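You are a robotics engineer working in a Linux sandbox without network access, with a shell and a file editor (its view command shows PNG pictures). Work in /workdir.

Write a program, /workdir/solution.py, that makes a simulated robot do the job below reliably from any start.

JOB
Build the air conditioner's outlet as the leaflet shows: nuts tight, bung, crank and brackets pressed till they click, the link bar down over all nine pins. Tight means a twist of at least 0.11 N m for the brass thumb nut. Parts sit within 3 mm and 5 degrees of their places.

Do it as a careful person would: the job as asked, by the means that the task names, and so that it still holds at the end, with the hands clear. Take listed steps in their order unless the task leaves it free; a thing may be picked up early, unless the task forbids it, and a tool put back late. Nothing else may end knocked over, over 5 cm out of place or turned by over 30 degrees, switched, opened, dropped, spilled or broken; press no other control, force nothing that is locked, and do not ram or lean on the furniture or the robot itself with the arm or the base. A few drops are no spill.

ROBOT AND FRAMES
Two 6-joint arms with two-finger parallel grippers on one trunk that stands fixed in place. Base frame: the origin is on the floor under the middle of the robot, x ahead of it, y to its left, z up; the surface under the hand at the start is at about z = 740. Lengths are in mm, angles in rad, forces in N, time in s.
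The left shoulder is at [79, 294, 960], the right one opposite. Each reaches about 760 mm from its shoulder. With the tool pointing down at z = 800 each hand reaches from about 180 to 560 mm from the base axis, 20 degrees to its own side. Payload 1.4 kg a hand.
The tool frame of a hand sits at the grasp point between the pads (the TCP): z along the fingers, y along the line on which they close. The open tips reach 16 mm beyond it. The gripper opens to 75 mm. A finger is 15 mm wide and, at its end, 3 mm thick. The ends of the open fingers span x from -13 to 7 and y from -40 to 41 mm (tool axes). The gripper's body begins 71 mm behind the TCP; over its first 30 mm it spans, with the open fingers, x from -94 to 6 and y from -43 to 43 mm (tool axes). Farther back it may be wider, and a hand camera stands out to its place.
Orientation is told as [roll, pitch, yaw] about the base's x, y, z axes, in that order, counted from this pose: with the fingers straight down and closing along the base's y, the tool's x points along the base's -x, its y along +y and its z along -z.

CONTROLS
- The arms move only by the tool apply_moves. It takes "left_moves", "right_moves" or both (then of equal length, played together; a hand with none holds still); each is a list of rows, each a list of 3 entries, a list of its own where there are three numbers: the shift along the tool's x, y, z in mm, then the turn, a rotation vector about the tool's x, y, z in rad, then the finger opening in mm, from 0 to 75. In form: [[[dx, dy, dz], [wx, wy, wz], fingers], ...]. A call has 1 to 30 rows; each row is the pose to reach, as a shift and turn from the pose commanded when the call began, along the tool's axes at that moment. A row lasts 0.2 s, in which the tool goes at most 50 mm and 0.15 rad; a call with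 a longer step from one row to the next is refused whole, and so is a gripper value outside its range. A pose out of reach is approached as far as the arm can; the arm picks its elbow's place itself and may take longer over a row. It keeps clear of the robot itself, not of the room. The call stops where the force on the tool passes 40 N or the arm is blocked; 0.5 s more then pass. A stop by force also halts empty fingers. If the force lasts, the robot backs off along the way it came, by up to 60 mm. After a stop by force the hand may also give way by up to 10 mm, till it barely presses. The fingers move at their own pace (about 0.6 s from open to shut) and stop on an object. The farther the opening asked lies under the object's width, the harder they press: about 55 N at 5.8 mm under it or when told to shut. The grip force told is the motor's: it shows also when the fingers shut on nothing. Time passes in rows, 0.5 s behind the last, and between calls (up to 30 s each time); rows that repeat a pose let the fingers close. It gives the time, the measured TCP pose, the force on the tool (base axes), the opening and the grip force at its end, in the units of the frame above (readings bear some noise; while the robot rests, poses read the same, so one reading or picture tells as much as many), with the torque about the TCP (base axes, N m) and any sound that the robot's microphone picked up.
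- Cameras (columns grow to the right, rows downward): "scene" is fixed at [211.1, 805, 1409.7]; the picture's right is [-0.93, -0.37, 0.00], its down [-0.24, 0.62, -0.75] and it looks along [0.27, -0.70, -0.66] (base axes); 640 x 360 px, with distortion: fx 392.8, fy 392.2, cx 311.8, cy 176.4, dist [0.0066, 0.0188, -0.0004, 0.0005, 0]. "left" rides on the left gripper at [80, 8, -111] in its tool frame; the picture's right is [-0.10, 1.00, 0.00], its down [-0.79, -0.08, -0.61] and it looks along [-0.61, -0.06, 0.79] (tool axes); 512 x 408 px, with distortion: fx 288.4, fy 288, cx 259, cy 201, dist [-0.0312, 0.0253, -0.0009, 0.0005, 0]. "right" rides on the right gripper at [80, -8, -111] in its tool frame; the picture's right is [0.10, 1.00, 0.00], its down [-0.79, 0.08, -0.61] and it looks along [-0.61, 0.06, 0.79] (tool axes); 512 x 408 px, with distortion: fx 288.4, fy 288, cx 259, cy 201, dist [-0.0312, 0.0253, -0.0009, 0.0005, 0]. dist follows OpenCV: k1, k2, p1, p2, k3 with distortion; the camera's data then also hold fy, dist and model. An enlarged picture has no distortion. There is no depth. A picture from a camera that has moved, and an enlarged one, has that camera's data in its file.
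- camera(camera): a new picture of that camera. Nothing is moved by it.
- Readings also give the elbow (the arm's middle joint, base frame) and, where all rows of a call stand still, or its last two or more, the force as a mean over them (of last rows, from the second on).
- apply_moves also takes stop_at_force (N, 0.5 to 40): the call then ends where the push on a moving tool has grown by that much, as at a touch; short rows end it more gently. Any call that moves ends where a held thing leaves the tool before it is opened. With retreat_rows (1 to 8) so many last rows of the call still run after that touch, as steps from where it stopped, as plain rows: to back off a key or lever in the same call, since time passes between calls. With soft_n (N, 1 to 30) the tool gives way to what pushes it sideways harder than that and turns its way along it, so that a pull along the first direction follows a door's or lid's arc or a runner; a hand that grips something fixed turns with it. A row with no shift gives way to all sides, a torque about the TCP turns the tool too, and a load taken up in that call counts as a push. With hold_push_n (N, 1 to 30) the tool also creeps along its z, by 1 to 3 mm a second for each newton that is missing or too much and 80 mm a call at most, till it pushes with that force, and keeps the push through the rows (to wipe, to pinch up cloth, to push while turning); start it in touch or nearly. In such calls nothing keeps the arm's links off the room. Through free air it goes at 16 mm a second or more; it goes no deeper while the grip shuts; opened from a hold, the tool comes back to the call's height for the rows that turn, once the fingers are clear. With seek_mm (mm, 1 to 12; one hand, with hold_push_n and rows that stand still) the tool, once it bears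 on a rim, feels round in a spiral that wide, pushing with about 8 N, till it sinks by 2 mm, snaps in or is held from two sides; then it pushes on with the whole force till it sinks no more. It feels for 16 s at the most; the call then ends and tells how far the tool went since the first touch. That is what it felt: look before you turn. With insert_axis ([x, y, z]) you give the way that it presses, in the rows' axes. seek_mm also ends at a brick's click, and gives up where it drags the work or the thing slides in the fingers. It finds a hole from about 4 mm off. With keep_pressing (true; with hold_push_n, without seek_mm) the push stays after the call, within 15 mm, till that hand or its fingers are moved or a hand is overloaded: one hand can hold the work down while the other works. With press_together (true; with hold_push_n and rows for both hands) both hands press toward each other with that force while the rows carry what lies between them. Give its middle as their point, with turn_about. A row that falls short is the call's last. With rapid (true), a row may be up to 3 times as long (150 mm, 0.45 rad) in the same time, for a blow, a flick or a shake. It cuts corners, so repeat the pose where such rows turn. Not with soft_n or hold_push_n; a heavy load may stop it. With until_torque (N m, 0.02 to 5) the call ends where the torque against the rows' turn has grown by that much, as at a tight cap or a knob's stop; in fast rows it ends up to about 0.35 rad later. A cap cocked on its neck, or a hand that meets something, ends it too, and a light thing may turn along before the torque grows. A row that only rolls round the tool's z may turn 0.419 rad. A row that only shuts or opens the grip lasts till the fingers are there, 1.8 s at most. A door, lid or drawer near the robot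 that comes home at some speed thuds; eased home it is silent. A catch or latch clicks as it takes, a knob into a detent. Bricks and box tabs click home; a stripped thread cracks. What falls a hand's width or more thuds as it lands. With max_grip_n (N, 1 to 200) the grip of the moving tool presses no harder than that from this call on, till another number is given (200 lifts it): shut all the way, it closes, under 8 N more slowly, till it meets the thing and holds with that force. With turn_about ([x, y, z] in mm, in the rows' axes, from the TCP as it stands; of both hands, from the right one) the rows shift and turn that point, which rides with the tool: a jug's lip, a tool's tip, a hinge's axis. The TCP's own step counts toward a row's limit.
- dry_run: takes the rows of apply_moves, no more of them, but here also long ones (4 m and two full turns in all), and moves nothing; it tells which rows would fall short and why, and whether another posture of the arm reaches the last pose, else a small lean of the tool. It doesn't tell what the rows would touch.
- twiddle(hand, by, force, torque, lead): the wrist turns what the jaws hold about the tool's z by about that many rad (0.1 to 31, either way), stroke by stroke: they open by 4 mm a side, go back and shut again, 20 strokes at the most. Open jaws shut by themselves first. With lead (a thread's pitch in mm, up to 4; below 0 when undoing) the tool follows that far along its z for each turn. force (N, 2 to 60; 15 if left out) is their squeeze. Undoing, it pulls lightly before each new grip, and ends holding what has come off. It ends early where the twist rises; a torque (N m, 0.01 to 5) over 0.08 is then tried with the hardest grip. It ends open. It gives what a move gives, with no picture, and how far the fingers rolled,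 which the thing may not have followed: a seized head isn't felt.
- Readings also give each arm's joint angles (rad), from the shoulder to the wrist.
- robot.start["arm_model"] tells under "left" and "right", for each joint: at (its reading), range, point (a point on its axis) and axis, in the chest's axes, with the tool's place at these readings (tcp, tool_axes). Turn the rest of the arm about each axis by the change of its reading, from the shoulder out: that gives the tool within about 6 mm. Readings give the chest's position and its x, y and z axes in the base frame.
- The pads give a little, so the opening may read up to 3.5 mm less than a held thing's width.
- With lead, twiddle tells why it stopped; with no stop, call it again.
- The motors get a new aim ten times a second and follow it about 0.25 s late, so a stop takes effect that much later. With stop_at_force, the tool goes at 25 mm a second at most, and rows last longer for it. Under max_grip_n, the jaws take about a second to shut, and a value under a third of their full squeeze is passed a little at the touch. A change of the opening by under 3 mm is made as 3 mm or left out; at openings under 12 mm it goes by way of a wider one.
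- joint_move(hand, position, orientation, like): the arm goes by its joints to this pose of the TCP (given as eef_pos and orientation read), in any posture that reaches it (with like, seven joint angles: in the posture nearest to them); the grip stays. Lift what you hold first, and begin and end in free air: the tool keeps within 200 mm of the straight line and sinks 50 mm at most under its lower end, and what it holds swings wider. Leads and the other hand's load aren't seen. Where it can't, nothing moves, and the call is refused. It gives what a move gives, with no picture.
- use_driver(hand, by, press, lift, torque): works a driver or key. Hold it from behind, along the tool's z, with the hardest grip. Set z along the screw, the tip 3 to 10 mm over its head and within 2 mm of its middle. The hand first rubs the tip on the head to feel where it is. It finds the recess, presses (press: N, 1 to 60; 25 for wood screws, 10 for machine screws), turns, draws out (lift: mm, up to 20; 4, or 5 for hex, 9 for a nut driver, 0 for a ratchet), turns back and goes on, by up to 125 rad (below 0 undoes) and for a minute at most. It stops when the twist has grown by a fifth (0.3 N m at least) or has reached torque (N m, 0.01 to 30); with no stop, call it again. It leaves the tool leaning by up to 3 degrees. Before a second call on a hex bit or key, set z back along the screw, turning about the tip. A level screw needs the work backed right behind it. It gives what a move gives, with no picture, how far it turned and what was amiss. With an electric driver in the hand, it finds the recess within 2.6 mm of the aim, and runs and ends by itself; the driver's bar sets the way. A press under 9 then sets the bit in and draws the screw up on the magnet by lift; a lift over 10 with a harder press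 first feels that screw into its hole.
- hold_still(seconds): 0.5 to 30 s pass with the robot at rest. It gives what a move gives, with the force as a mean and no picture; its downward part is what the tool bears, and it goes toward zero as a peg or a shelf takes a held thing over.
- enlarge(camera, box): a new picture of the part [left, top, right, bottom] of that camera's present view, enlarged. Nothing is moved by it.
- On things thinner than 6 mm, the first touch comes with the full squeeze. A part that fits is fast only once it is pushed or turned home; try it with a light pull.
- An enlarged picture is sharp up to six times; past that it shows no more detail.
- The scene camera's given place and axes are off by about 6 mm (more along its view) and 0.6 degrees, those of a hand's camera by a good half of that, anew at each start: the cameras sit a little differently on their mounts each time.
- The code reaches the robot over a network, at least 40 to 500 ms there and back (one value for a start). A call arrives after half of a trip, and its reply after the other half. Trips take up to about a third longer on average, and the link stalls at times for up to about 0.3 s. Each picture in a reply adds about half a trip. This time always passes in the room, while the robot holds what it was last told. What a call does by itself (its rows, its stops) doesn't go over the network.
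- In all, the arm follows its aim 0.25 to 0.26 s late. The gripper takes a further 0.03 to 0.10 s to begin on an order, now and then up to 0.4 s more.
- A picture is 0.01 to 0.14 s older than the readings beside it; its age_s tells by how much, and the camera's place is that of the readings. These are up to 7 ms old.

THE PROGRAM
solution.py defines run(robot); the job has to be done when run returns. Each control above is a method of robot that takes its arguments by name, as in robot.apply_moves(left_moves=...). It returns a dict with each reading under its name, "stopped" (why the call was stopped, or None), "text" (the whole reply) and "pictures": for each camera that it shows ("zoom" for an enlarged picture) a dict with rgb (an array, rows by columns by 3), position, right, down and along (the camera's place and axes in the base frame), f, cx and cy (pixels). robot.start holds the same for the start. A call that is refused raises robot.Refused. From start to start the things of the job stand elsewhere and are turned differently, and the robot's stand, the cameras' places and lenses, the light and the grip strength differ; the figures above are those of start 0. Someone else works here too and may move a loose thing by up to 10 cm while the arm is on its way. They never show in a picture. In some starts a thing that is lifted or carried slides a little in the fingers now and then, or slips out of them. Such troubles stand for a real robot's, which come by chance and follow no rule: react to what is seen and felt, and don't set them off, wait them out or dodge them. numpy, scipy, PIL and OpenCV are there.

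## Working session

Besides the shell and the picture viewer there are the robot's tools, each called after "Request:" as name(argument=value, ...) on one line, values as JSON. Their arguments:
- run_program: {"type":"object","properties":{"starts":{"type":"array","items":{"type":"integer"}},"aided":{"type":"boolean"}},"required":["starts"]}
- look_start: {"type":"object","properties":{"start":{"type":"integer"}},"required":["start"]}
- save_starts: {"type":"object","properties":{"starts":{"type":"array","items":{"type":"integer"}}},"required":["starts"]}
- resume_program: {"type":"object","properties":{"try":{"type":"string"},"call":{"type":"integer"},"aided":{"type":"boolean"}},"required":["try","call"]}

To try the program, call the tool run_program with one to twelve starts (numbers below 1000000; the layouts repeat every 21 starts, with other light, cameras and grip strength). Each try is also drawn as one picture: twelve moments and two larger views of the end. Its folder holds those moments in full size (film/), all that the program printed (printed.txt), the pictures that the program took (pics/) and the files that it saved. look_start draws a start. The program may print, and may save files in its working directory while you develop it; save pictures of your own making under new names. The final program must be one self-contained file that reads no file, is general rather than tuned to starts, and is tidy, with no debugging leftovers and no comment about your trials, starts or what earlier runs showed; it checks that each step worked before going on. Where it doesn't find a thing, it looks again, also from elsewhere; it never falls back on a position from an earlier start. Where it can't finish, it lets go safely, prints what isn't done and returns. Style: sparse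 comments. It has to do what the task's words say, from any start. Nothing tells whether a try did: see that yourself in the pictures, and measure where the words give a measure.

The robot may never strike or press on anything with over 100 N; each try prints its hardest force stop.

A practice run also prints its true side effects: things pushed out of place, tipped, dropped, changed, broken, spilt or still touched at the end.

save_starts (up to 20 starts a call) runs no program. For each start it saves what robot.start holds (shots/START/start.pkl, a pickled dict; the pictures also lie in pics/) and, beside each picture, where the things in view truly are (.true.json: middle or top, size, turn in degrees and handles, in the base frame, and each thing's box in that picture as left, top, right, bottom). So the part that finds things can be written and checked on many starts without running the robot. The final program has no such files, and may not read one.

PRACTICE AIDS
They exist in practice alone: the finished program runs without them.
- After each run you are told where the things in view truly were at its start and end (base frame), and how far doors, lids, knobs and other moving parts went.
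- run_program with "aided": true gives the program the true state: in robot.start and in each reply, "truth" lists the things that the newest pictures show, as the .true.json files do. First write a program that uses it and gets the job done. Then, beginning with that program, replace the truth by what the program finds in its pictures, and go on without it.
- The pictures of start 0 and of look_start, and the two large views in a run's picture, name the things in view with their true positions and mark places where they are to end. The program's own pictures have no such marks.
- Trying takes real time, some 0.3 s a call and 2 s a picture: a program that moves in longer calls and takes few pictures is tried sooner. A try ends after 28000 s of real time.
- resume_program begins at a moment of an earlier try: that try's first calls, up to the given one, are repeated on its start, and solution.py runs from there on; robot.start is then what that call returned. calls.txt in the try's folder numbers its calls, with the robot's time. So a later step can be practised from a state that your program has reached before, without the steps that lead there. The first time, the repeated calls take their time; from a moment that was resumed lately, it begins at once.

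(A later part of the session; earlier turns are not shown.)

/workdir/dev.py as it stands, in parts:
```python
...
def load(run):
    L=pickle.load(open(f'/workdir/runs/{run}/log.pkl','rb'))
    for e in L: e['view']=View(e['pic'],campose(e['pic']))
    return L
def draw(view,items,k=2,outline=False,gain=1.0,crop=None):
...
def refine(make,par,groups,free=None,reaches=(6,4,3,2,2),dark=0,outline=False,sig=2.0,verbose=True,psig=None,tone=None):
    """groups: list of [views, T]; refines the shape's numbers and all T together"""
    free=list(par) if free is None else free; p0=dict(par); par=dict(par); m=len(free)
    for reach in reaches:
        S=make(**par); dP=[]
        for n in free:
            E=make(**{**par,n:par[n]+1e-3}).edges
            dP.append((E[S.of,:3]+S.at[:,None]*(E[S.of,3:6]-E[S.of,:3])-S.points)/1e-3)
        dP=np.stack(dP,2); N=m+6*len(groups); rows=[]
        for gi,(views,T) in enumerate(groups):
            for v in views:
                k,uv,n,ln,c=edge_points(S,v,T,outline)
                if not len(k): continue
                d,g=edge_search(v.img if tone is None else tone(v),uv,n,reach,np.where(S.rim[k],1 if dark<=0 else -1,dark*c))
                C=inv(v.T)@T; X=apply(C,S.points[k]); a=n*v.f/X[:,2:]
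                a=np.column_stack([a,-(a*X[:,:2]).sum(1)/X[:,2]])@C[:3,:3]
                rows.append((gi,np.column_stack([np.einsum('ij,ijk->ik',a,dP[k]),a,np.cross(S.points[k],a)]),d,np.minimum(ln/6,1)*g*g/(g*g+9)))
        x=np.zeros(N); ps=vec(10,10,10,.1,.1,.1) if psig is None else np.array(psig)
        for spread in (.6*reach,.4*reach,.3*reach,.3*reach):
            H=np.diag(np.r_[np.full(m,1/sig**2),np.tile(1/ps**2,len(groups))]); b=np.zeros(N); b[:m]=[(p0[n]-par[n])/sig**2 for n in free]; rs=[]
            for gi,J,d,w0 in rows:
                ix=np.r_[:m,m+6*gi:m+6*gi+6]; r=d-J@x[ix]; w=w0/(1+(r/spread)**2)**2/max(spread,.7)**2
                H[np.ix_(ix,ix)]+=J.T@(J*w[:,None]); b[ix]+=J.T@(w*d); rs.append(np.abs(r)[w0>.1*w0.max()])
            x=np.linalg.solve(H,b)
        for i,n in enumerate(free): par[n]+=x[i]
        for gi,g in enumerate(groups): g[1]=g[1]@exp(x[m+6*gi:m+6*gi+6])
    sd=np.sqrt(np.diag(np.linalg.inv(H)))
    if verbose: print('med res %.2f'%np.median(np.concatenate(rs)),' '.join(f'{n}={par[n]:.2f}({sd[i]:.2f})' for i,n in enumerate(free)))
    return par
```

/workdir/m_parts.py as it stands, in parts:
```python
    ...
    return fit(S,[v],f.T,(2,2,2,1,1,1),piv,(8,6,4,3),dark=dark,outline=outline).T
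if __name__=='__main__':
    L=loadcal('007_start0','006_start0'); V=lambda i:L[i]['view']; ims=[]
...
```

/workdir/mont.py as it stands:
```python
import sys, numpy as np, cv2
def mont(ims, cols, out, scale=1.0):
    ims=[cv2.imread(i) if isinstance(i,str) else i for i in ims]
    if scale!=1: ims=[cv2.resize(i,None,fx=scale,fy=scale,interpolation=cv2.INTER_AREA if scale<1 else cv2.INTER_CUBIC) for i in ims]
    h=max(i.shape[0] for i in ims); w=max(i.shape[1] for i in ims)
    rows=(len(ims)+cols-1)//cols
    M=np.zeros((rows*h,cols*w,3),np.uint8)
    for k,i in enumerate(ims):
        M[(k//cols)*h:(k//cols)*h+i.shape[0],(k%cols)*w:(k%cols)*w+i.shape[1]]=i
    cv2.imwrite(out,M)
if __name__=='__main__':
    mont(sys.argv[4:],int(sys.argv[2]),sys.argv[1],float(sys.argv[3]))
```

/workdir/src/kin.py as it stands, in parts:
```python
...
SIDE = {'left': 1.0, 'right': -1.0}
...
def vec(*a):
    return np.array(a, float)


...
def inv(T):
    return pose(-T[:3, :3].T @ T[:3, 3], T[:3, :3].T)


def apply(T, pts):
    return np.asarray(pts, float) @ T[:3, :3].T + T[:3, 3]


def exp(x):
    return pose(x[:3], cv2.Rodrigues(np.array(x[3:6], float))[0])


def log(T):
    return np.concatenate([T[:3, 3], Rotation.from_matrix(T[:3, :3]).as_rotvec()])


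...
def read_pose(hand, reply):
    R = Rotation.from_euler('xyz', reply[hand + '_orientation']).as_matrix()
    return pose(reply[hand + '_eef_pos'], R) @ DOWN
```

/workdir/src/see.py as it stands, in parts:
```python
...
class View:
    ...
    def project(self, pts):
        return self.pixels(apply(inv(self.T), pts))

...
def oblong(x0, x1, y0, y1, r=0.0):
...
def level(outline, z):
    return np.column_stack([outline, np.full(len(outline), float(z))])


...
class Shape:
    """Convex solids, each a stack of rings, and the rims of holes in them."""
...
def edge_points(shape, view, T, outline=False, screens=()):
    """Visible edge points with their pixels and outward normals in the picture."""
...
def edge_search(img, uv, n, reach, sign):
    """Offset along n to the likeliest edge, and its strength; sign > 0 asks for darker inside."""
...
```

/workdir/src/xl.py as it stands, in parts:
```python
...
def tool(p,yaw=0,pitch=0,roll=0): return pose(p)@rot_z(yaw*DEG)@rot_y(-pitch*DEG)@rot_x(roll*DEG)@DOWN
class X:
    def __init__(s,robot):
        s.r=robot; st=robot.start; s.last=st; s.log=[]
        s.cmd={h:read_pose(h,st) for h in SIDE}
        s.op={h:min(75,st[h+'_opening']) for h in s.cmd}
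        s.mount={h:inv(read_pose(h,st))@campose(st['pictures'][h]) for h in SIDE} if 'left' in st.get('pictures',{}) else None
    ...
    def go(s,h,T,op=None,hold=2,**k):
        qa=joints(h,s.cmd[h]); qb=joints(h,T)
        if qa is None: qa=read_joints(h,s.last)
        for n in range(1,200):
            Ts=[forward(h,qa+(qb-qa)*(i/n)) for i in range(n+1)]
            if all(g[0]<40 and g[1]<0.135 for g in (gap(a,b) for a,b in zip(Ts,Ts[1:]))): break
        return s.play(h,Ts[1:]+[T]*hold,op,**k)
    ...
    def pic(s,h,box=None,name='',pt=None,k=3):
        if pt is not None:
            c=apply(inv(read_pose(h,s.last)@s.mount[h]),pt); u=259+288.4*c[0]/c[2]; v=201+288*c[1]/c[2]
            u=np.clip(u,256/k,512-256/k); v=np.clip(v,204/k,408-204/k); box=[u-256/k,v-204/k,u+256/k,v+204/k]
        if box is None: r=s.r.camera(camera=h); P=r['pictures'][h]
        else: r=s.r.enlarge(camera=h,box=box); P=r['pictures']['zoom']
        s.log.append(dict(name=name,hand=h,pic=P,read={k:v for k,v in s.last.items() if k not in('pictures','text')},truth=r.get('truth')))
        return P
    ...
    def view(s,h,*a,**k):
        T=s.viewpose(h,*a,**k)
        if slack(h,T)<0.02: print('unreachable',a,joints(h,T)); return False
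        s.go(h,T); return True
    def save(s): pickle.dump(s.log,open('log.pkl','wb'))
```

View /workdir/v/a.png

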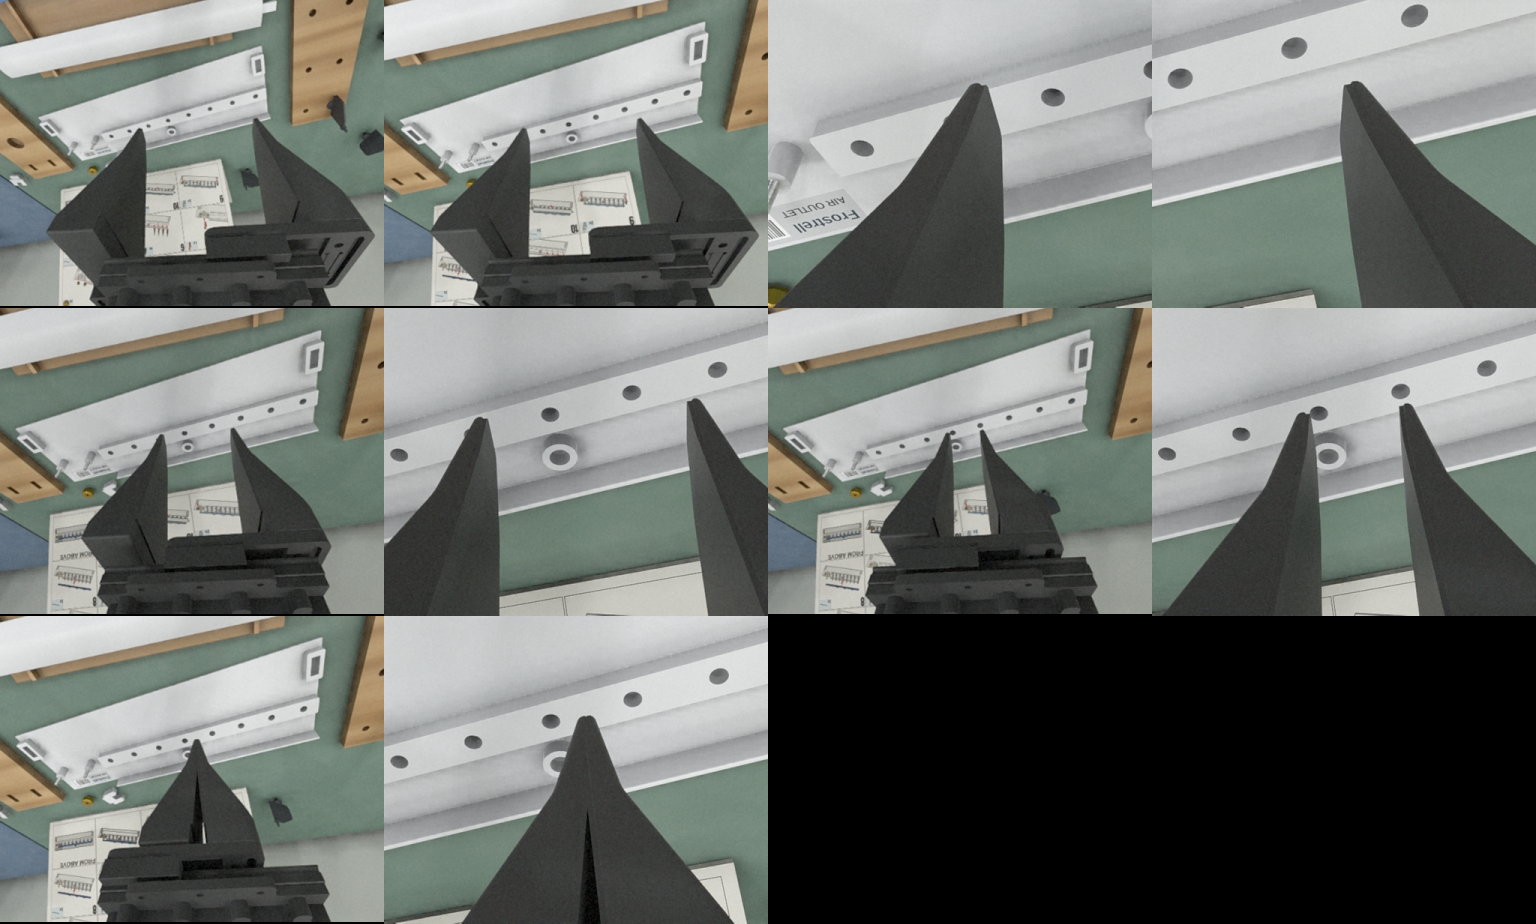

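```bash
cd /workdir; cat > m_finger.py <<'E'
from dev import *
import inspect
def defaults(f): return {k:float(v.default) for k,v in inspect.signature(f).parameters.items() if v.default is not inspect._empty}
def fingers(op,tip=16,xa=7,x0=-3,t0=2.4,c=1,zk=-7,xk=-26,tk=6.5,xb=7,z2=-33,x2=-50,t2=16,xc=7,g2=1.5,y0=0,t1=3,x1=-5,xd=6):
    S=[]
    for s in (1,-1):
        ring=lambda z,a,b,i,o: level(oblong(a,b,*sorted((s*(op/2+y0+i),s*(op/2+y0+o)))),z)
        S.append([ring(zk,xk,xb,0,tk),ring(tip-c,x1,xa,0,t1),ring(tip,x0,xd,0,t0)])
        S.append([ring(z2,x2,xc,g2,t2),ring(zk,xk,xb,0,tk)])
    return Shape(S,step=1.5)
def refine2(make,par,groups,free,reaches,dark=1,outline=True,sig=2.0,psig=(3,3,3,.005,.005,.005)):
    p0=dict(par); par=dict(par); m=len(free)
    for reach in reaches:
        N=m+6*len(groups); rows=[]; cache={}
        for gi,(views,T) in enumerate(groups):
            for v in views:
                key=round(v.op,1)
                if key not in cache:
                    S=make(key,**par); dP=[np.zeros_like(S.points)]
                    for n in free:
                        E=make(key,**{**par,n:par[n]+1e-3}).edges
                        dP.append((E[S.of,:3]+S.at[:,None]*(E[S.of,3:6]-E[S.of,:3])-S.points)/1e-3)
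                    cache[key]=S,np.stack(dP,2)[:,:,1:]
                S,dP=cache[key]
                k,uv,n,ln,c=edge_points(S,v,T,outline)
                ok=(S.points[k,2]>-30)&(np.abs(S.points[k,2]-par['zk'])>.05); k,uv,n,ln,c=k[ok],uv[ok],n[ok],ln[ok],c[ok]
                if not len(k): continue
                d,g=edge_search(v.img,uv,n,reach,dark*c)
                C=inv(v.T)@T; X=apply(C,S.points[k]); a=n*v.f/X[:,2:]
                a=np.column_stack([a,-(a*X[:,:2]).sum(1)/X[:,2]])@C[:3,:3]
                rows.append((gi,np.column_stack([np.einsum('ij,ijk->ik',a,dP[k]),a,np.cross(S.points[k],a)]),d,np.minimum(ln/6,1)*g*g/(g*g+9)))
        x=np.zeros(N); ps=np.array(psig)
        for spread in (.6*reach,.4*reach,.3*reach,.3*reach):
            H=np.diag(np.r_[np.full(m,1/sig**2),np.tile(1/ps**2,len(groups))]); b=np.zeros(N); b[:m]=[(p0[n]-par[n])/sig**2 for n in free]; rs=[]
            for gi,g in enumerate(groups): b[m+6*gi:m+6*gi+6]=-log(g[1])/ps**2
            for gi,J,d,w0 in rows:
                ix=np.r_[:m,m+6*gi:m+6*gi+6]; r=d-J@x[ix]; w=w0/(1+(r/spread)**2)**2/max(spread,.7)**2
                H[np.ix_(ix,ix)]+=J.T@(J*w[:,None]); b[ix]+=J.T@(w*d); rs.append(np.abs(r)[w0>.1*w0.max()])
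            x=np.linalg.solve(H,b)
        for i,n in enumerate(free): par[n]+=x[i]
        for gi,g in enumerate(groups): g[1]=g[1]@exp(x[m+6*gi:m+6*gi+6])
    print('med res %.2f'%np.median(np.concatenate(rs)),' '.join(f'{n}={par[n]:.2f}' for i,n in enumerate(free)))
    return par
if __name__=='__main__':
    G=[]
    for s in range(10):
        L=load(f'008_start{s}')
        for h in SIDE:
            V=[]
            for e in L:
                if e['hand']==h and e['name'][0]=='g':
                    v=e['view']; v.T=inv(read_pose(h,e['read']))@v.T; v.op=e['read'][h+'_opening']; v.name=e['name']; V.append(v)
            G.append([V,np.eye(4)])
        del L
    print([v.op for v in G[0][0]],[v.op for v in G[3][0]])
    par=defaults(fingers)
    G0=[[[v for v in g[0] if 'z' not in v.name],g[1]] for g in G]
    refine2(fingers,par,G0,[],(16,12,8,6,4))
    for g,g0 in zip(G,G0): g[1]=g0[1]
    par=refine2(fingers,par,G,[k for k in par if k not in('tip','xa','c','z2')],(10,8,6,4,3,3,2,2))
    E=np.array([log(g[1]) for g in G])*vec(1,1,1,57.3,57.3,57.3); print(E,E.mean(0),E.std(0))
    pickle.dump((par,[g[1] for g in G]),open('finger.pkl','wb'))
    g=G[0]; mont([draw(v,[(fingers(v.op,**par),g[1])],1,True,gain=2) for v in g[0] if 'z' in v.name],3,'v/a.png')
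E
python m_finger.py
```

```text
[75.1, 75.1, 75.1, 45.1, 45.1, 20.0, 20.0, 0.0, 0.0] [75.0, 75.0, 75.0, 45.0, 45.0, 20.0, 20.0, 0.0, 0.0]
med res 0.69 
med res 0.35 x0=-3.10 t0=2.40 zk=-11.42 xk=-26.19 tk=7.48 xb=6.81 x2=-49.08 t2=15.96 xc=7.26 g2=2.56 y0=0.14 t1=2.70 x1=-6.33 xd=5.63
[[-0.4   3.18  0.95  0.07  0.02 -0.04]
 [ 2.16 -0.6  -0.16 -0.03  0.09 -0.44]
 [-1.29 -3.92 -0.79  0.2  -0.06  0.33]
 [-1.14  0.52 -2.67  0.42 -0.34  0.44]
 [ 0.1  -0.06  1.15  0.34 -0.29  0.86]
 [ 0.82  0.96 -4.32  0.13  0.31 -0.16]
 [-4.31 -3.22  1.15 -0.02 -0.    0.4 ]
 [-1.67  2.95 -0.78 -0.07  0.24  0.64]
 [-5.2   3.62  3.44  0.01 -0.2  -0.11]
 [-3.53 -1.08  1.24 -0.3  -0.11  0.3 ]
 [-1.38 -1.73 -0.92  0.09 -0.2   0.37]
 [-0.06  1.47 -3.1  -0.03 -0.23  0.06]
 [-0.05  1.35 -4.48  0.08  0.19 -0.21]
 [ 4.83 -2.23 -2.97 -0.07  0.01  0.18]
 [ 1.69 -1.99  0.69  0.11  0.48  0.4 ]
 [-1.71 -0.43 -1.4  -0.07 -0.12 -0.08]
 [-2.37 -0.05  5.6   0.19  0.2   0.03]
 [-1.27 -0.91  4.48 -0.14  0.17  0.3 ]
 [-0.14 -0.66 -1.19 -0.23  0.38  0.3 ]
 [ 0.28 -1.74 -2.48 -0.   -0.28  0.18]] [-0.73 -0.23 -0.33  0.03  0.01  0.19] [2.2  2.   2.67 0.17 0.23 0.3 ]
```

View /workdir/v/a.png

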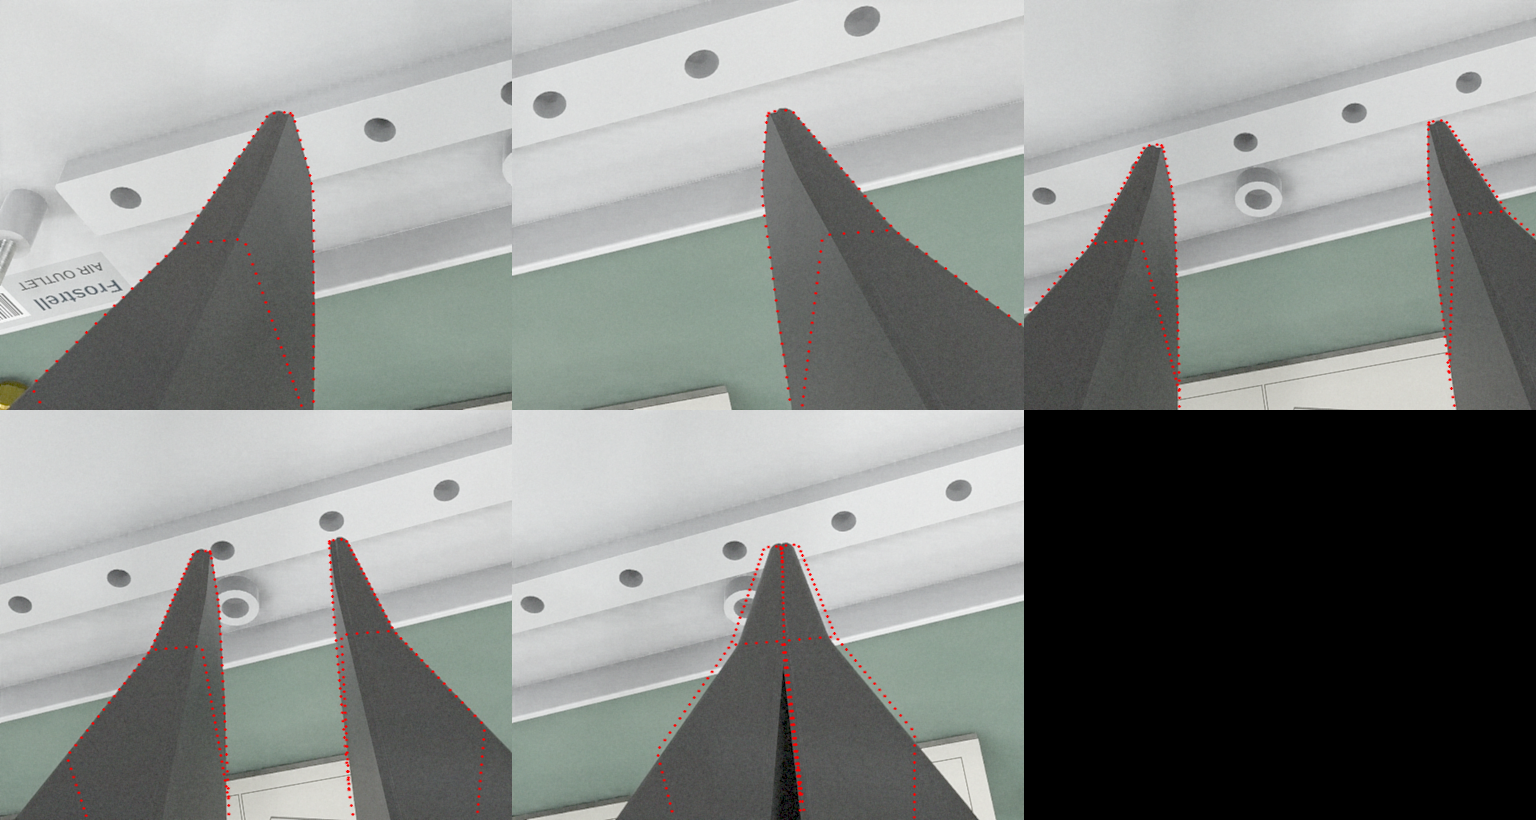

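```bash
cd /workdir; cat > m_finger2.py <<'E'
from m_finger import *
par,Ts=pickle.load(open('finger.pkl','rb'))
i=0
for s in range(5):
    L=load(f'008_start{s}')
    for h in SIDE:
        T=Ts[i]; i+=1; out=[]
        for e in L:
            if e['hand']==h and e['name'][0]=='g' and e['name']!='gz75':
                v=e['view']; v.T=inv(read_pose(h,e['read']))@v.T; op=e['read'][h+'_opening']
                S=fingers(op,**par); o=[]
                for sg in (0,2):
                    F=Shape(S.solids[sg:sg+2],step=1.5)
                    k,uv,n,ln,c=edge_points(F,v,T,True,[(Shape(S.solids[2-sg:4-sg]),T)])
                    ok=(F.points[k,2]>-28)&(np.abs(F.points[k,2]-par['zk'])>.05); k,uv,n=k[ok],uv[ok],n[ok]
                    d,g=edge_search(v.img,uv,n,8,np.ones(len(k)))
                    j=((v.project(apply(T,F.points[k]+vec(0,.1,0)))-uv)*n).sum(1)*10; ok=(g>4)&(np.abs(j)>.5*np.abs(j).max())
                    o.append(np.median((d/j)[ok]))
                out.append('%s %5.2f %5.2f'%(e['name'],o[0]-o[1],(o[0]+o[1])/2))
        print(h[0],' | '.join(out))
E
python m_finger2.py
```

```text
l g75  0.08 -0.11 | g45 -0.13 -0.16 | gz45 -0.27 -0.02 | g20  0.22 -0.08 | gz20  0.12  0.03 | g0 -1.97 -0.11 | gz0 -2.07  0.06
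r g75  0.15 -0.12 | g45  0.20 -0.13 | gz45  0.10  0.02 | g20  0.15 -0.22 | gz20 -0.01 -0.02 | g0 -2.49 -0.04 | gz0 -2.33  0.06
l g75  0.27 -0.14 | g45  0.17 -0.15 | gz45  0.00 -0.02 | g20  0.14 -0.09 | gz20  0.04  0.05 | g0 -2.16 -0.09 | gz0 -2.16  0.09
r g75  0.08 -0.10 | g45  0.11 -0.21 | gz45 -0.10 -0.12 | g20  0.14 -0.02 | gz20  0.10  0.07 | g0 -2.17 -0.20 | gz0 -2.15 -0.10
l g75  0.35 -0.19 | g45  0.18  0.04 | gz45  0.04  0.14 | g20  0.38 -0.23 | gz20  0.30 -0.14 | g0 -2.30 -0.29 | gz0 -2.21 -0.17
r g75  0.13 -0.10 | g45  0.24 -0.30 | gz45  0.06 -0.17 | g20  0.12 -0.10 | gz20  0.04  0.03 | g0 -2.38 -0.21 | gz0 -2.37 -0.10
l g75  0.10 -0.10 | g45  0.03 -0.04 | gz45 -0.20  0.08 | g20 -0.09 -0.03 | gz20 -0.25  0.12 | g0 -2.30 -0.12 | gz0 -2.28  0.05
r g75  0.05 -0.12 | g45  0.21 -0.14 | gz45  0.17 -0.01 | g20  0.05 -0.04 | gz20 -0.08  0.06 | g0 -2.51 -0.11 | gz0 -2.39  0.02
l g75  0.08 -0.08 | g45  0.21 -0.17 | gz45 -0.03  0.01 | g20 -0.03 -0.05 | gz20 -0.29  0.13 | g0 -2.39  0.03 | gz0 -2.27  0.14
r g75  0.31 -0.02 | g45  0.13 -0.08 | gz45 -0.03  0.01 | g20 -0.13 -0.03 | gz20 -0.28 -0.06 | g0 -2.35 -0.16 | gz0 -2.32 -0.06/workdir/m_finger2.py:18: RuntimeWarning: divide by zero encountered in divide
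  o.append(np.median((d/j)[ok]))
```

```bash
cd /workdir
python - <<'E'
from dev import *
L=load('008_start0')
mont([draw(L[i]['view'],[],1,gain=1.2,crop=(0,0,512,340)) for i in [10,11,12,13,14,15,16,17,27,28,29,30,31,32,33]],4,'v/a.png',0.8)
E
```

```text
(no output)
```

View /workdir/v/a.png

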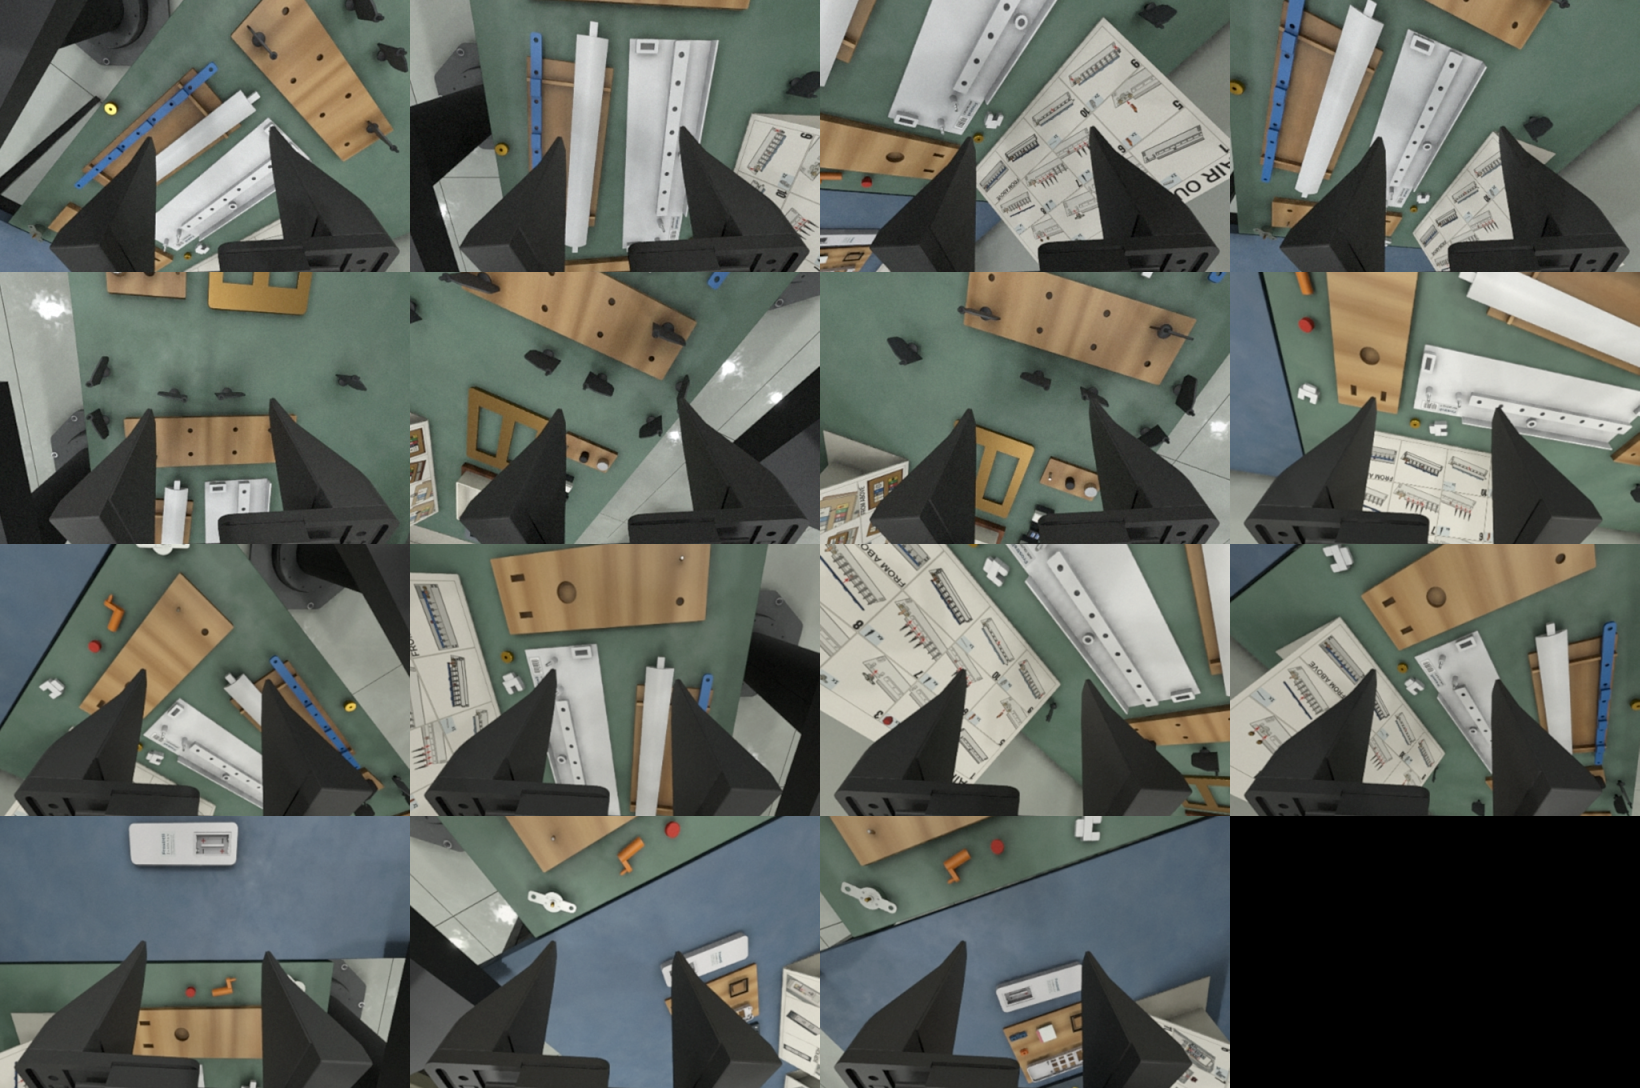

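```bash
cd /workdir; cat > src/x5.py <<'E'
def run(robot):
    x=X(robot); L='left'; R='right'
    x.go(R,tool([250,-420,980],-30))
    x.go(L,tool([400,100,950],-15,10),0)
    for pt in ([700,30,800],[700,-130,800],[740,-50,900]):
        if x.view(L,pt,330,-15,50,0,up=20):
            x.pic(L,name='leafw')
            for u in (100,200,300):
                for v in (10,85): x.pic(L,[u,v,u+112,v+89],name='leaf')
    x.go(L,tool([350,200,950],0,0),75)
    def look(h,pt,name,views,k=3):
        for dist,yaw,pitch,roll in views:
            if x.view(h,pt,dist,yaw,pitch,roll,up=16): x.pic(h,name='w'+name); x.pic(h,name=name,pt=pt,k=k)
    look(L,[392,250,762],'louvL',[(200,-90,40,0),(200,-90,0,0),(200,0,0,0),(200,0,35,0),(200,90,20,0)],4)
    look(L,[317,225,762],'barL',[(200,-90,40,0),(200,-90,0,0),(200,0,0,0),(200,0,35,0),(200,90,20,0)],3)
    look(L,[309,100,762],'barM',[(200,-90,0,0),(200,0,0,0),(200,0,35,0)],2)
    look(L,[345,65,758],'rack',[(340,0,0,0),(340,-20,25,0),(340,-90,0,0)],1.5)
    look(L,[450,335,755],'trayL',[(330,-90,0,0),(330,-90,25,0),(330,0,0,0),(330,0,25,0),(330,90,10,0)],2)
    x.go(L,tool([250,420,980],30))
    look(R,[470,-230,755],'trayR',[(330,-90,0,0),(330,-90,25,0),(330,0,0,0),(330,0,25,0),(330,90,10,0)],2)
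    look(R,[350,-240,755],'trayRa',[(200,0,0,0),(200,0,35,0),(200,90,10,0)],2.5)
    look(R,[590,-220,755],'trayRb',[(220,0,10,0),(220,0,35,0),(220,80,10,0)],2.5)
    look(R,[250,75,747],'nut',[(210,60,50,0),(210,90,50,0)],6)
    x.save()
E
cat src/kin.py src/xl.py src/x5.py > solution.py
```

```text
(no output)
```

Request:
run_program(starts=[0], aided=true)

```text
start 0: the program ran to its end; ended at 161 s after 120 calls; force stops 0; side effects: none; picture: runs/009_start0/film.png
truly, at the start (base frame, mm): air outlet base middle [519.0, 47.0, 759.0], turned -87.0 degrees; vane middle [681.0, 448.0, 774.0], turned 61.0 degrees; vane middle [334.0, 307.0, 778.0], turned -87.0 degrees; vane middle [277.0, 450.0, 774.0], turned 156.0 degrees; vane middle [384.0, 417.0, 774.0], turned -97.0 degrees; vane middle [476.0, 422.0, 774.0], turned 94.0 degrees; vane middle [270.0, 368.0, 774.0], turned 17.0 degrees; vane middle [572.0, 362.0, 778.0], turned -87.0 degrees; vane middle [730.0, 205.0, 774.0], turned 142.0 degrees; swing motor middle [297.0, -333.0, 755.0], turned -46.0 degrees; link bar middle [306.0, 65.0, 763.0], turned -94.0 degrees; louvre middle [378.0, 60.0, 763.0], turned -94.0 degrees; drain bung middle [480.0, -325.0, 749.0], turned 137.0 degrees; brass thumb nut middle [250.0, 75.0, 747.0], turned -150.0 degrees; brass thumb nut middle [623.0, -145.0, 747.0], turned 91.0 degrees; louvre bracket middle [627.0, -97.0, 746.0], turned -72.0 degrees
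truly, at the end (base frame, mm): air outlet base middle [519.0, 47.0, 759.0], turned -87.0 degrees; vane middle [681.0, 448.0, 774.0], turned 61.0 degrees; vane middle [334.0, 307.0, 778.0], turned -87.0 degrees; vane middle [277.0, 450.0, 774.0], turned 156.0 degrees; vane middle [384.0, 417.0, 774.0], turned -97.0 degrees; vane middle [476.0, 422.0, 774.0], turned 94.0 degrees; vane middle [270.0, 368.0, 774.0], turned 17.0 degrees; vane middle [572.0, 362.0, 778.0], turned -87.0 degrees; vane middle [730.0, 205.0, 774.0], turned 142.0 degrees; link bar middle [306.0, 65.0, 763.0], turned -94.0 degrees; louvre middle [378.0, 60.0, 763.0], turned -94.0 degrees; brass thumb nut middle [250.0, 75.0, 747.0], turned -150.0 degrees; louvre bracket middle [607.0, -339.0, 746.0], turned 165.0 degrees; ribbed board middle [351.0, 61.0, 749.0], turned -94.0 degrees; regulator knob middle [308.0, 592.0, 757.0], turned -90.0 degrees; fuse cap middle [350.0, 592.0, 759.0], turned -90.0 degrees
unreachable ([450, 335, 755], 330, -90, 25, 0) [0.44177374 0.73785114 1.0672213  1.5333069  0.3920078  2.05176423]
unreachable ([470, -230, 755], 330, -90, 25, 0) [0.49683667 0.90481537 0.77078339 1.68470282 0.38064728 2.10993092]
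unreachable ([590, -220, 755], 220, 0, 10, 0) None
unreachable ([590, -220, 755], 220, 80, 10, 0) None
```

```bash
cd /workdir; python - <<'E'
from dev import *
L=load('009_start0')
print([ (i,e['name']) for i,e in enumerate(L) if e['name'][0]!='w'])
T={}
for e in L:
    for t in e['truth'] or []: T[(t['name'],tuple(t['centre']))]=t
for k,t in T.items():
    if t['name'] not in('vane',): print(t['name'],t['centre'],t['size'],t['yaw'],t['tilt'],t['foot_top_z'],[k for k in t if k not in('name','centre','size','yaw','tilt','foot_top_z','box')])
mont([draw(L[i]['view'],[],1,gain=1.2)[::-1,::-1] for i in range(0,21)],7,'v/a.png',0.45)
E
```

```text
[(0, 'leafw'), (1, 'leaf'), (2, 'leaf'), (3, 'leaf'), (4, 'leaf'), (5, 'leaf'), (6, 'leaf'), (7, 'leafw'), (8, 'leaf'), (9, 'leaf'), (10, 'leaf'), (11, 'leaf'), (12, 'leaf'), (13, 'leaf'), (14, 'leafw'), (15, 'leaf'), (16, 'leaf'), (17, 'leaf'), (18, 'leaf'), (19, 'leaf'), (20, 'leaf'), (22, 'louvL'), (24, 'louvL'), (26, 'louvL'), (28, 'louvL'), (30, 'louvL'), (32, 'barL'), (34, 'barL'), (36, 'barL'), (38, 'barL'), (40, 'barL'), (42, 'barM'), (44, 'barM'), (46, 'barM'), (48, 'rack'), (50, 'rack'), (52, 'rack'), (54, 'trayL'), (56, 'trayL'), (58, 'trayL'), (60, 'trayL'), (62, 'trayR'), (64, 'trayR'), (66, 'trayR'), (68, 'trayR'), (70, 'trayRa'), (72, 'trayRa'), (74, 'trayRa'), (76, 'trayRb'), (78, 'nut'), (80, 'nut')]
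air outlet base [519.0, 47.0, 759.0] [410.0, 126.0, 38.0] -87.0 0 [740.0, 778.0] []
swing motor [297.0, -333.0, 755.0] [66.0, 28.0, 31.0] -46.0 0 [740.0, 771.0] []
link bar [306.0, 65.0, 763.0] [360.0, 14.0, 11.0] -94.0 0 [758.0, 769.0] []
louvre [378.0, 60.0, 763.0] [406.0, 42.0, 10.0] -94.0 0 [758.0, 767.0] []
drain bung [480.0, -325.0, 749.0] [17.0, 17.0, 18.0] 137.0 0 [740.0, 758.0] []
brass thumb nut [250.0, 75.0, 747.0] [20.0, 20.0, 14.0] -150.0 0 [740.0, 754.0] []
brass thumb nut [623.0, -145.0, 747.0] [20.0, 20.0, 14.0] 91.0 0 [740.0, 754.0] []
louvre bracket [627.0, -97.0, 746.0] [12.0, 30.0, 35.0] -72.0 90 [740.0, 752.0] []
louvre bracket [607.0, -339.0, 746.0] [12.0, 30.0, 35.0] 165.0 90 [740.0, 752.0] []
crank [419.0, -333.0, 746.0] [13.0, 28.0, 46.0] 102.0 90 [738.0, 753.0] []
```

View /workdir/v/a.png

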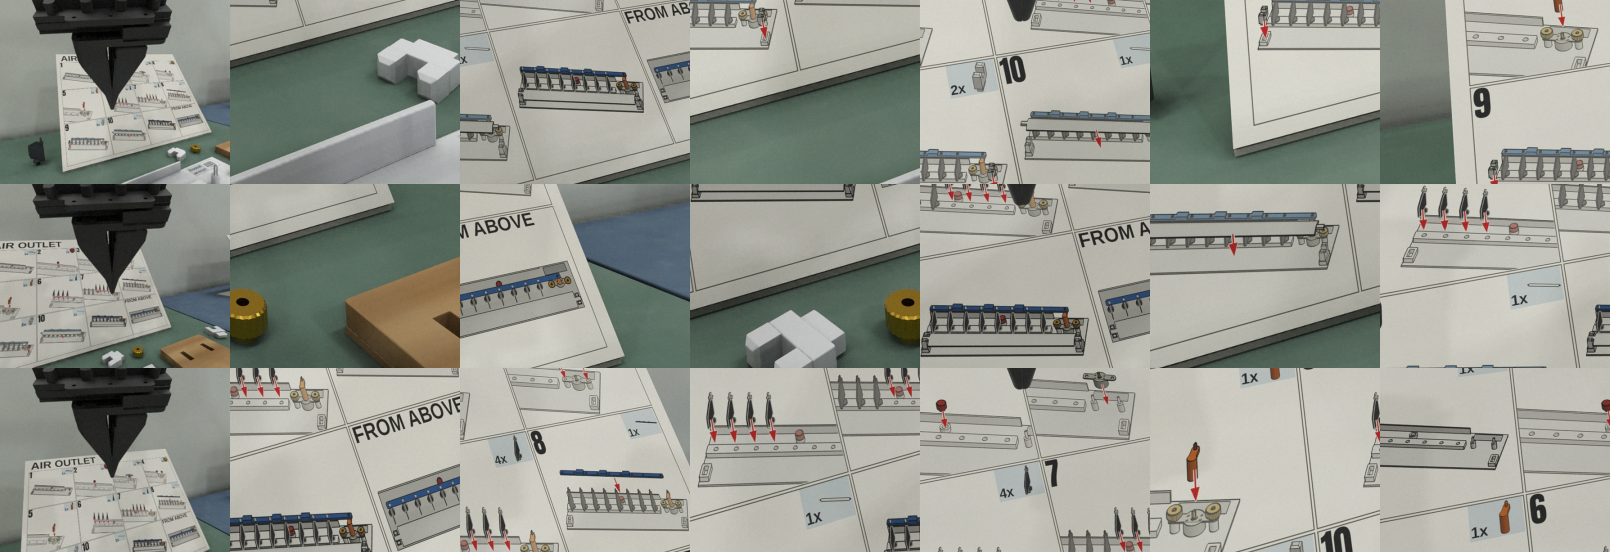

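```bash
cd /workdir; python - <<'E'
from dev import *
L=load('009_start0')
f=lambda i,b:cv2.resize(L[i]['view'].raw[::-1,::-1,::-1][b[1]:b[3],b[0]:b[2]],None,fx=2.2,fy=2.2,interpolation=cv2.INTER_CUBIC)
mont([f(11,(0,240,350,400)),f(9,(0,130,350,290)),f(12,(0,40,420,200)),f(18,(162,0,512,160)),f(19,(0,240,350,400)),f(16,(162,180,512,340))],2,'v/a.png',0.9)
E
```

```text
(no output)
```

View /workdir/v/a.png

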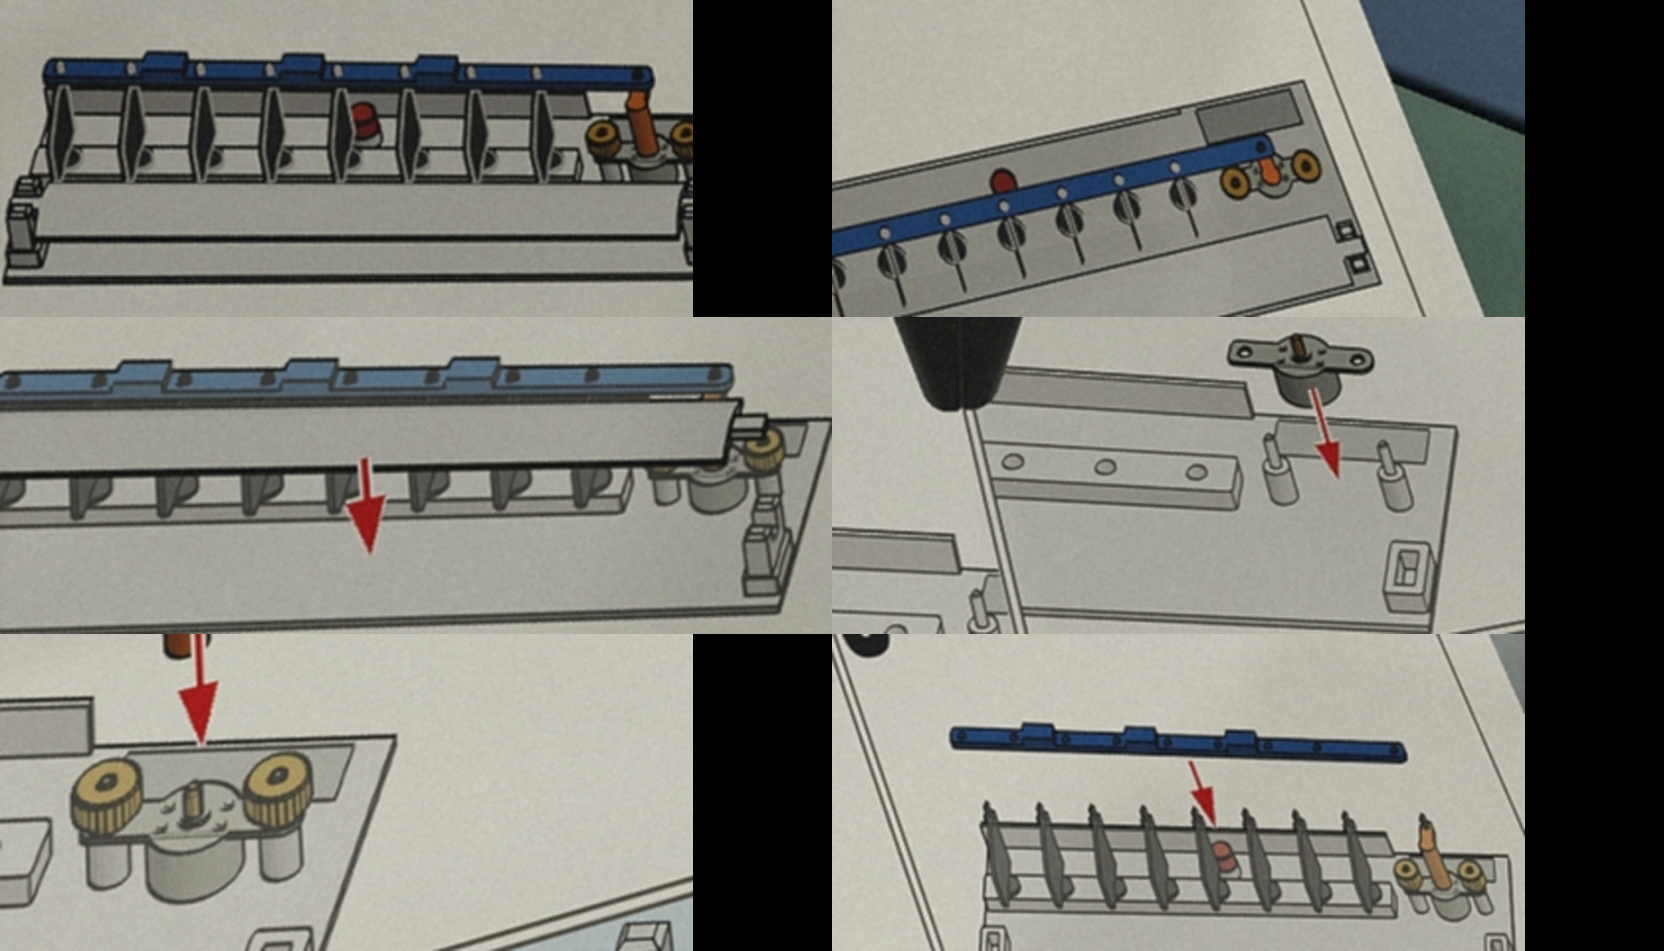

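```bash
cd /workdir; python - <<'E'
from dev import *
L=load('009_start0')
mont([draw(L[i]['view'],[],1,gain=1.1)[::-1,::-1] for i in (22,24,28,30,32,34,38,40,42,46,48,52,54,62,70,72,76,78)],5,'v/a.png',0.66)
E
```

```text
(no output)
```

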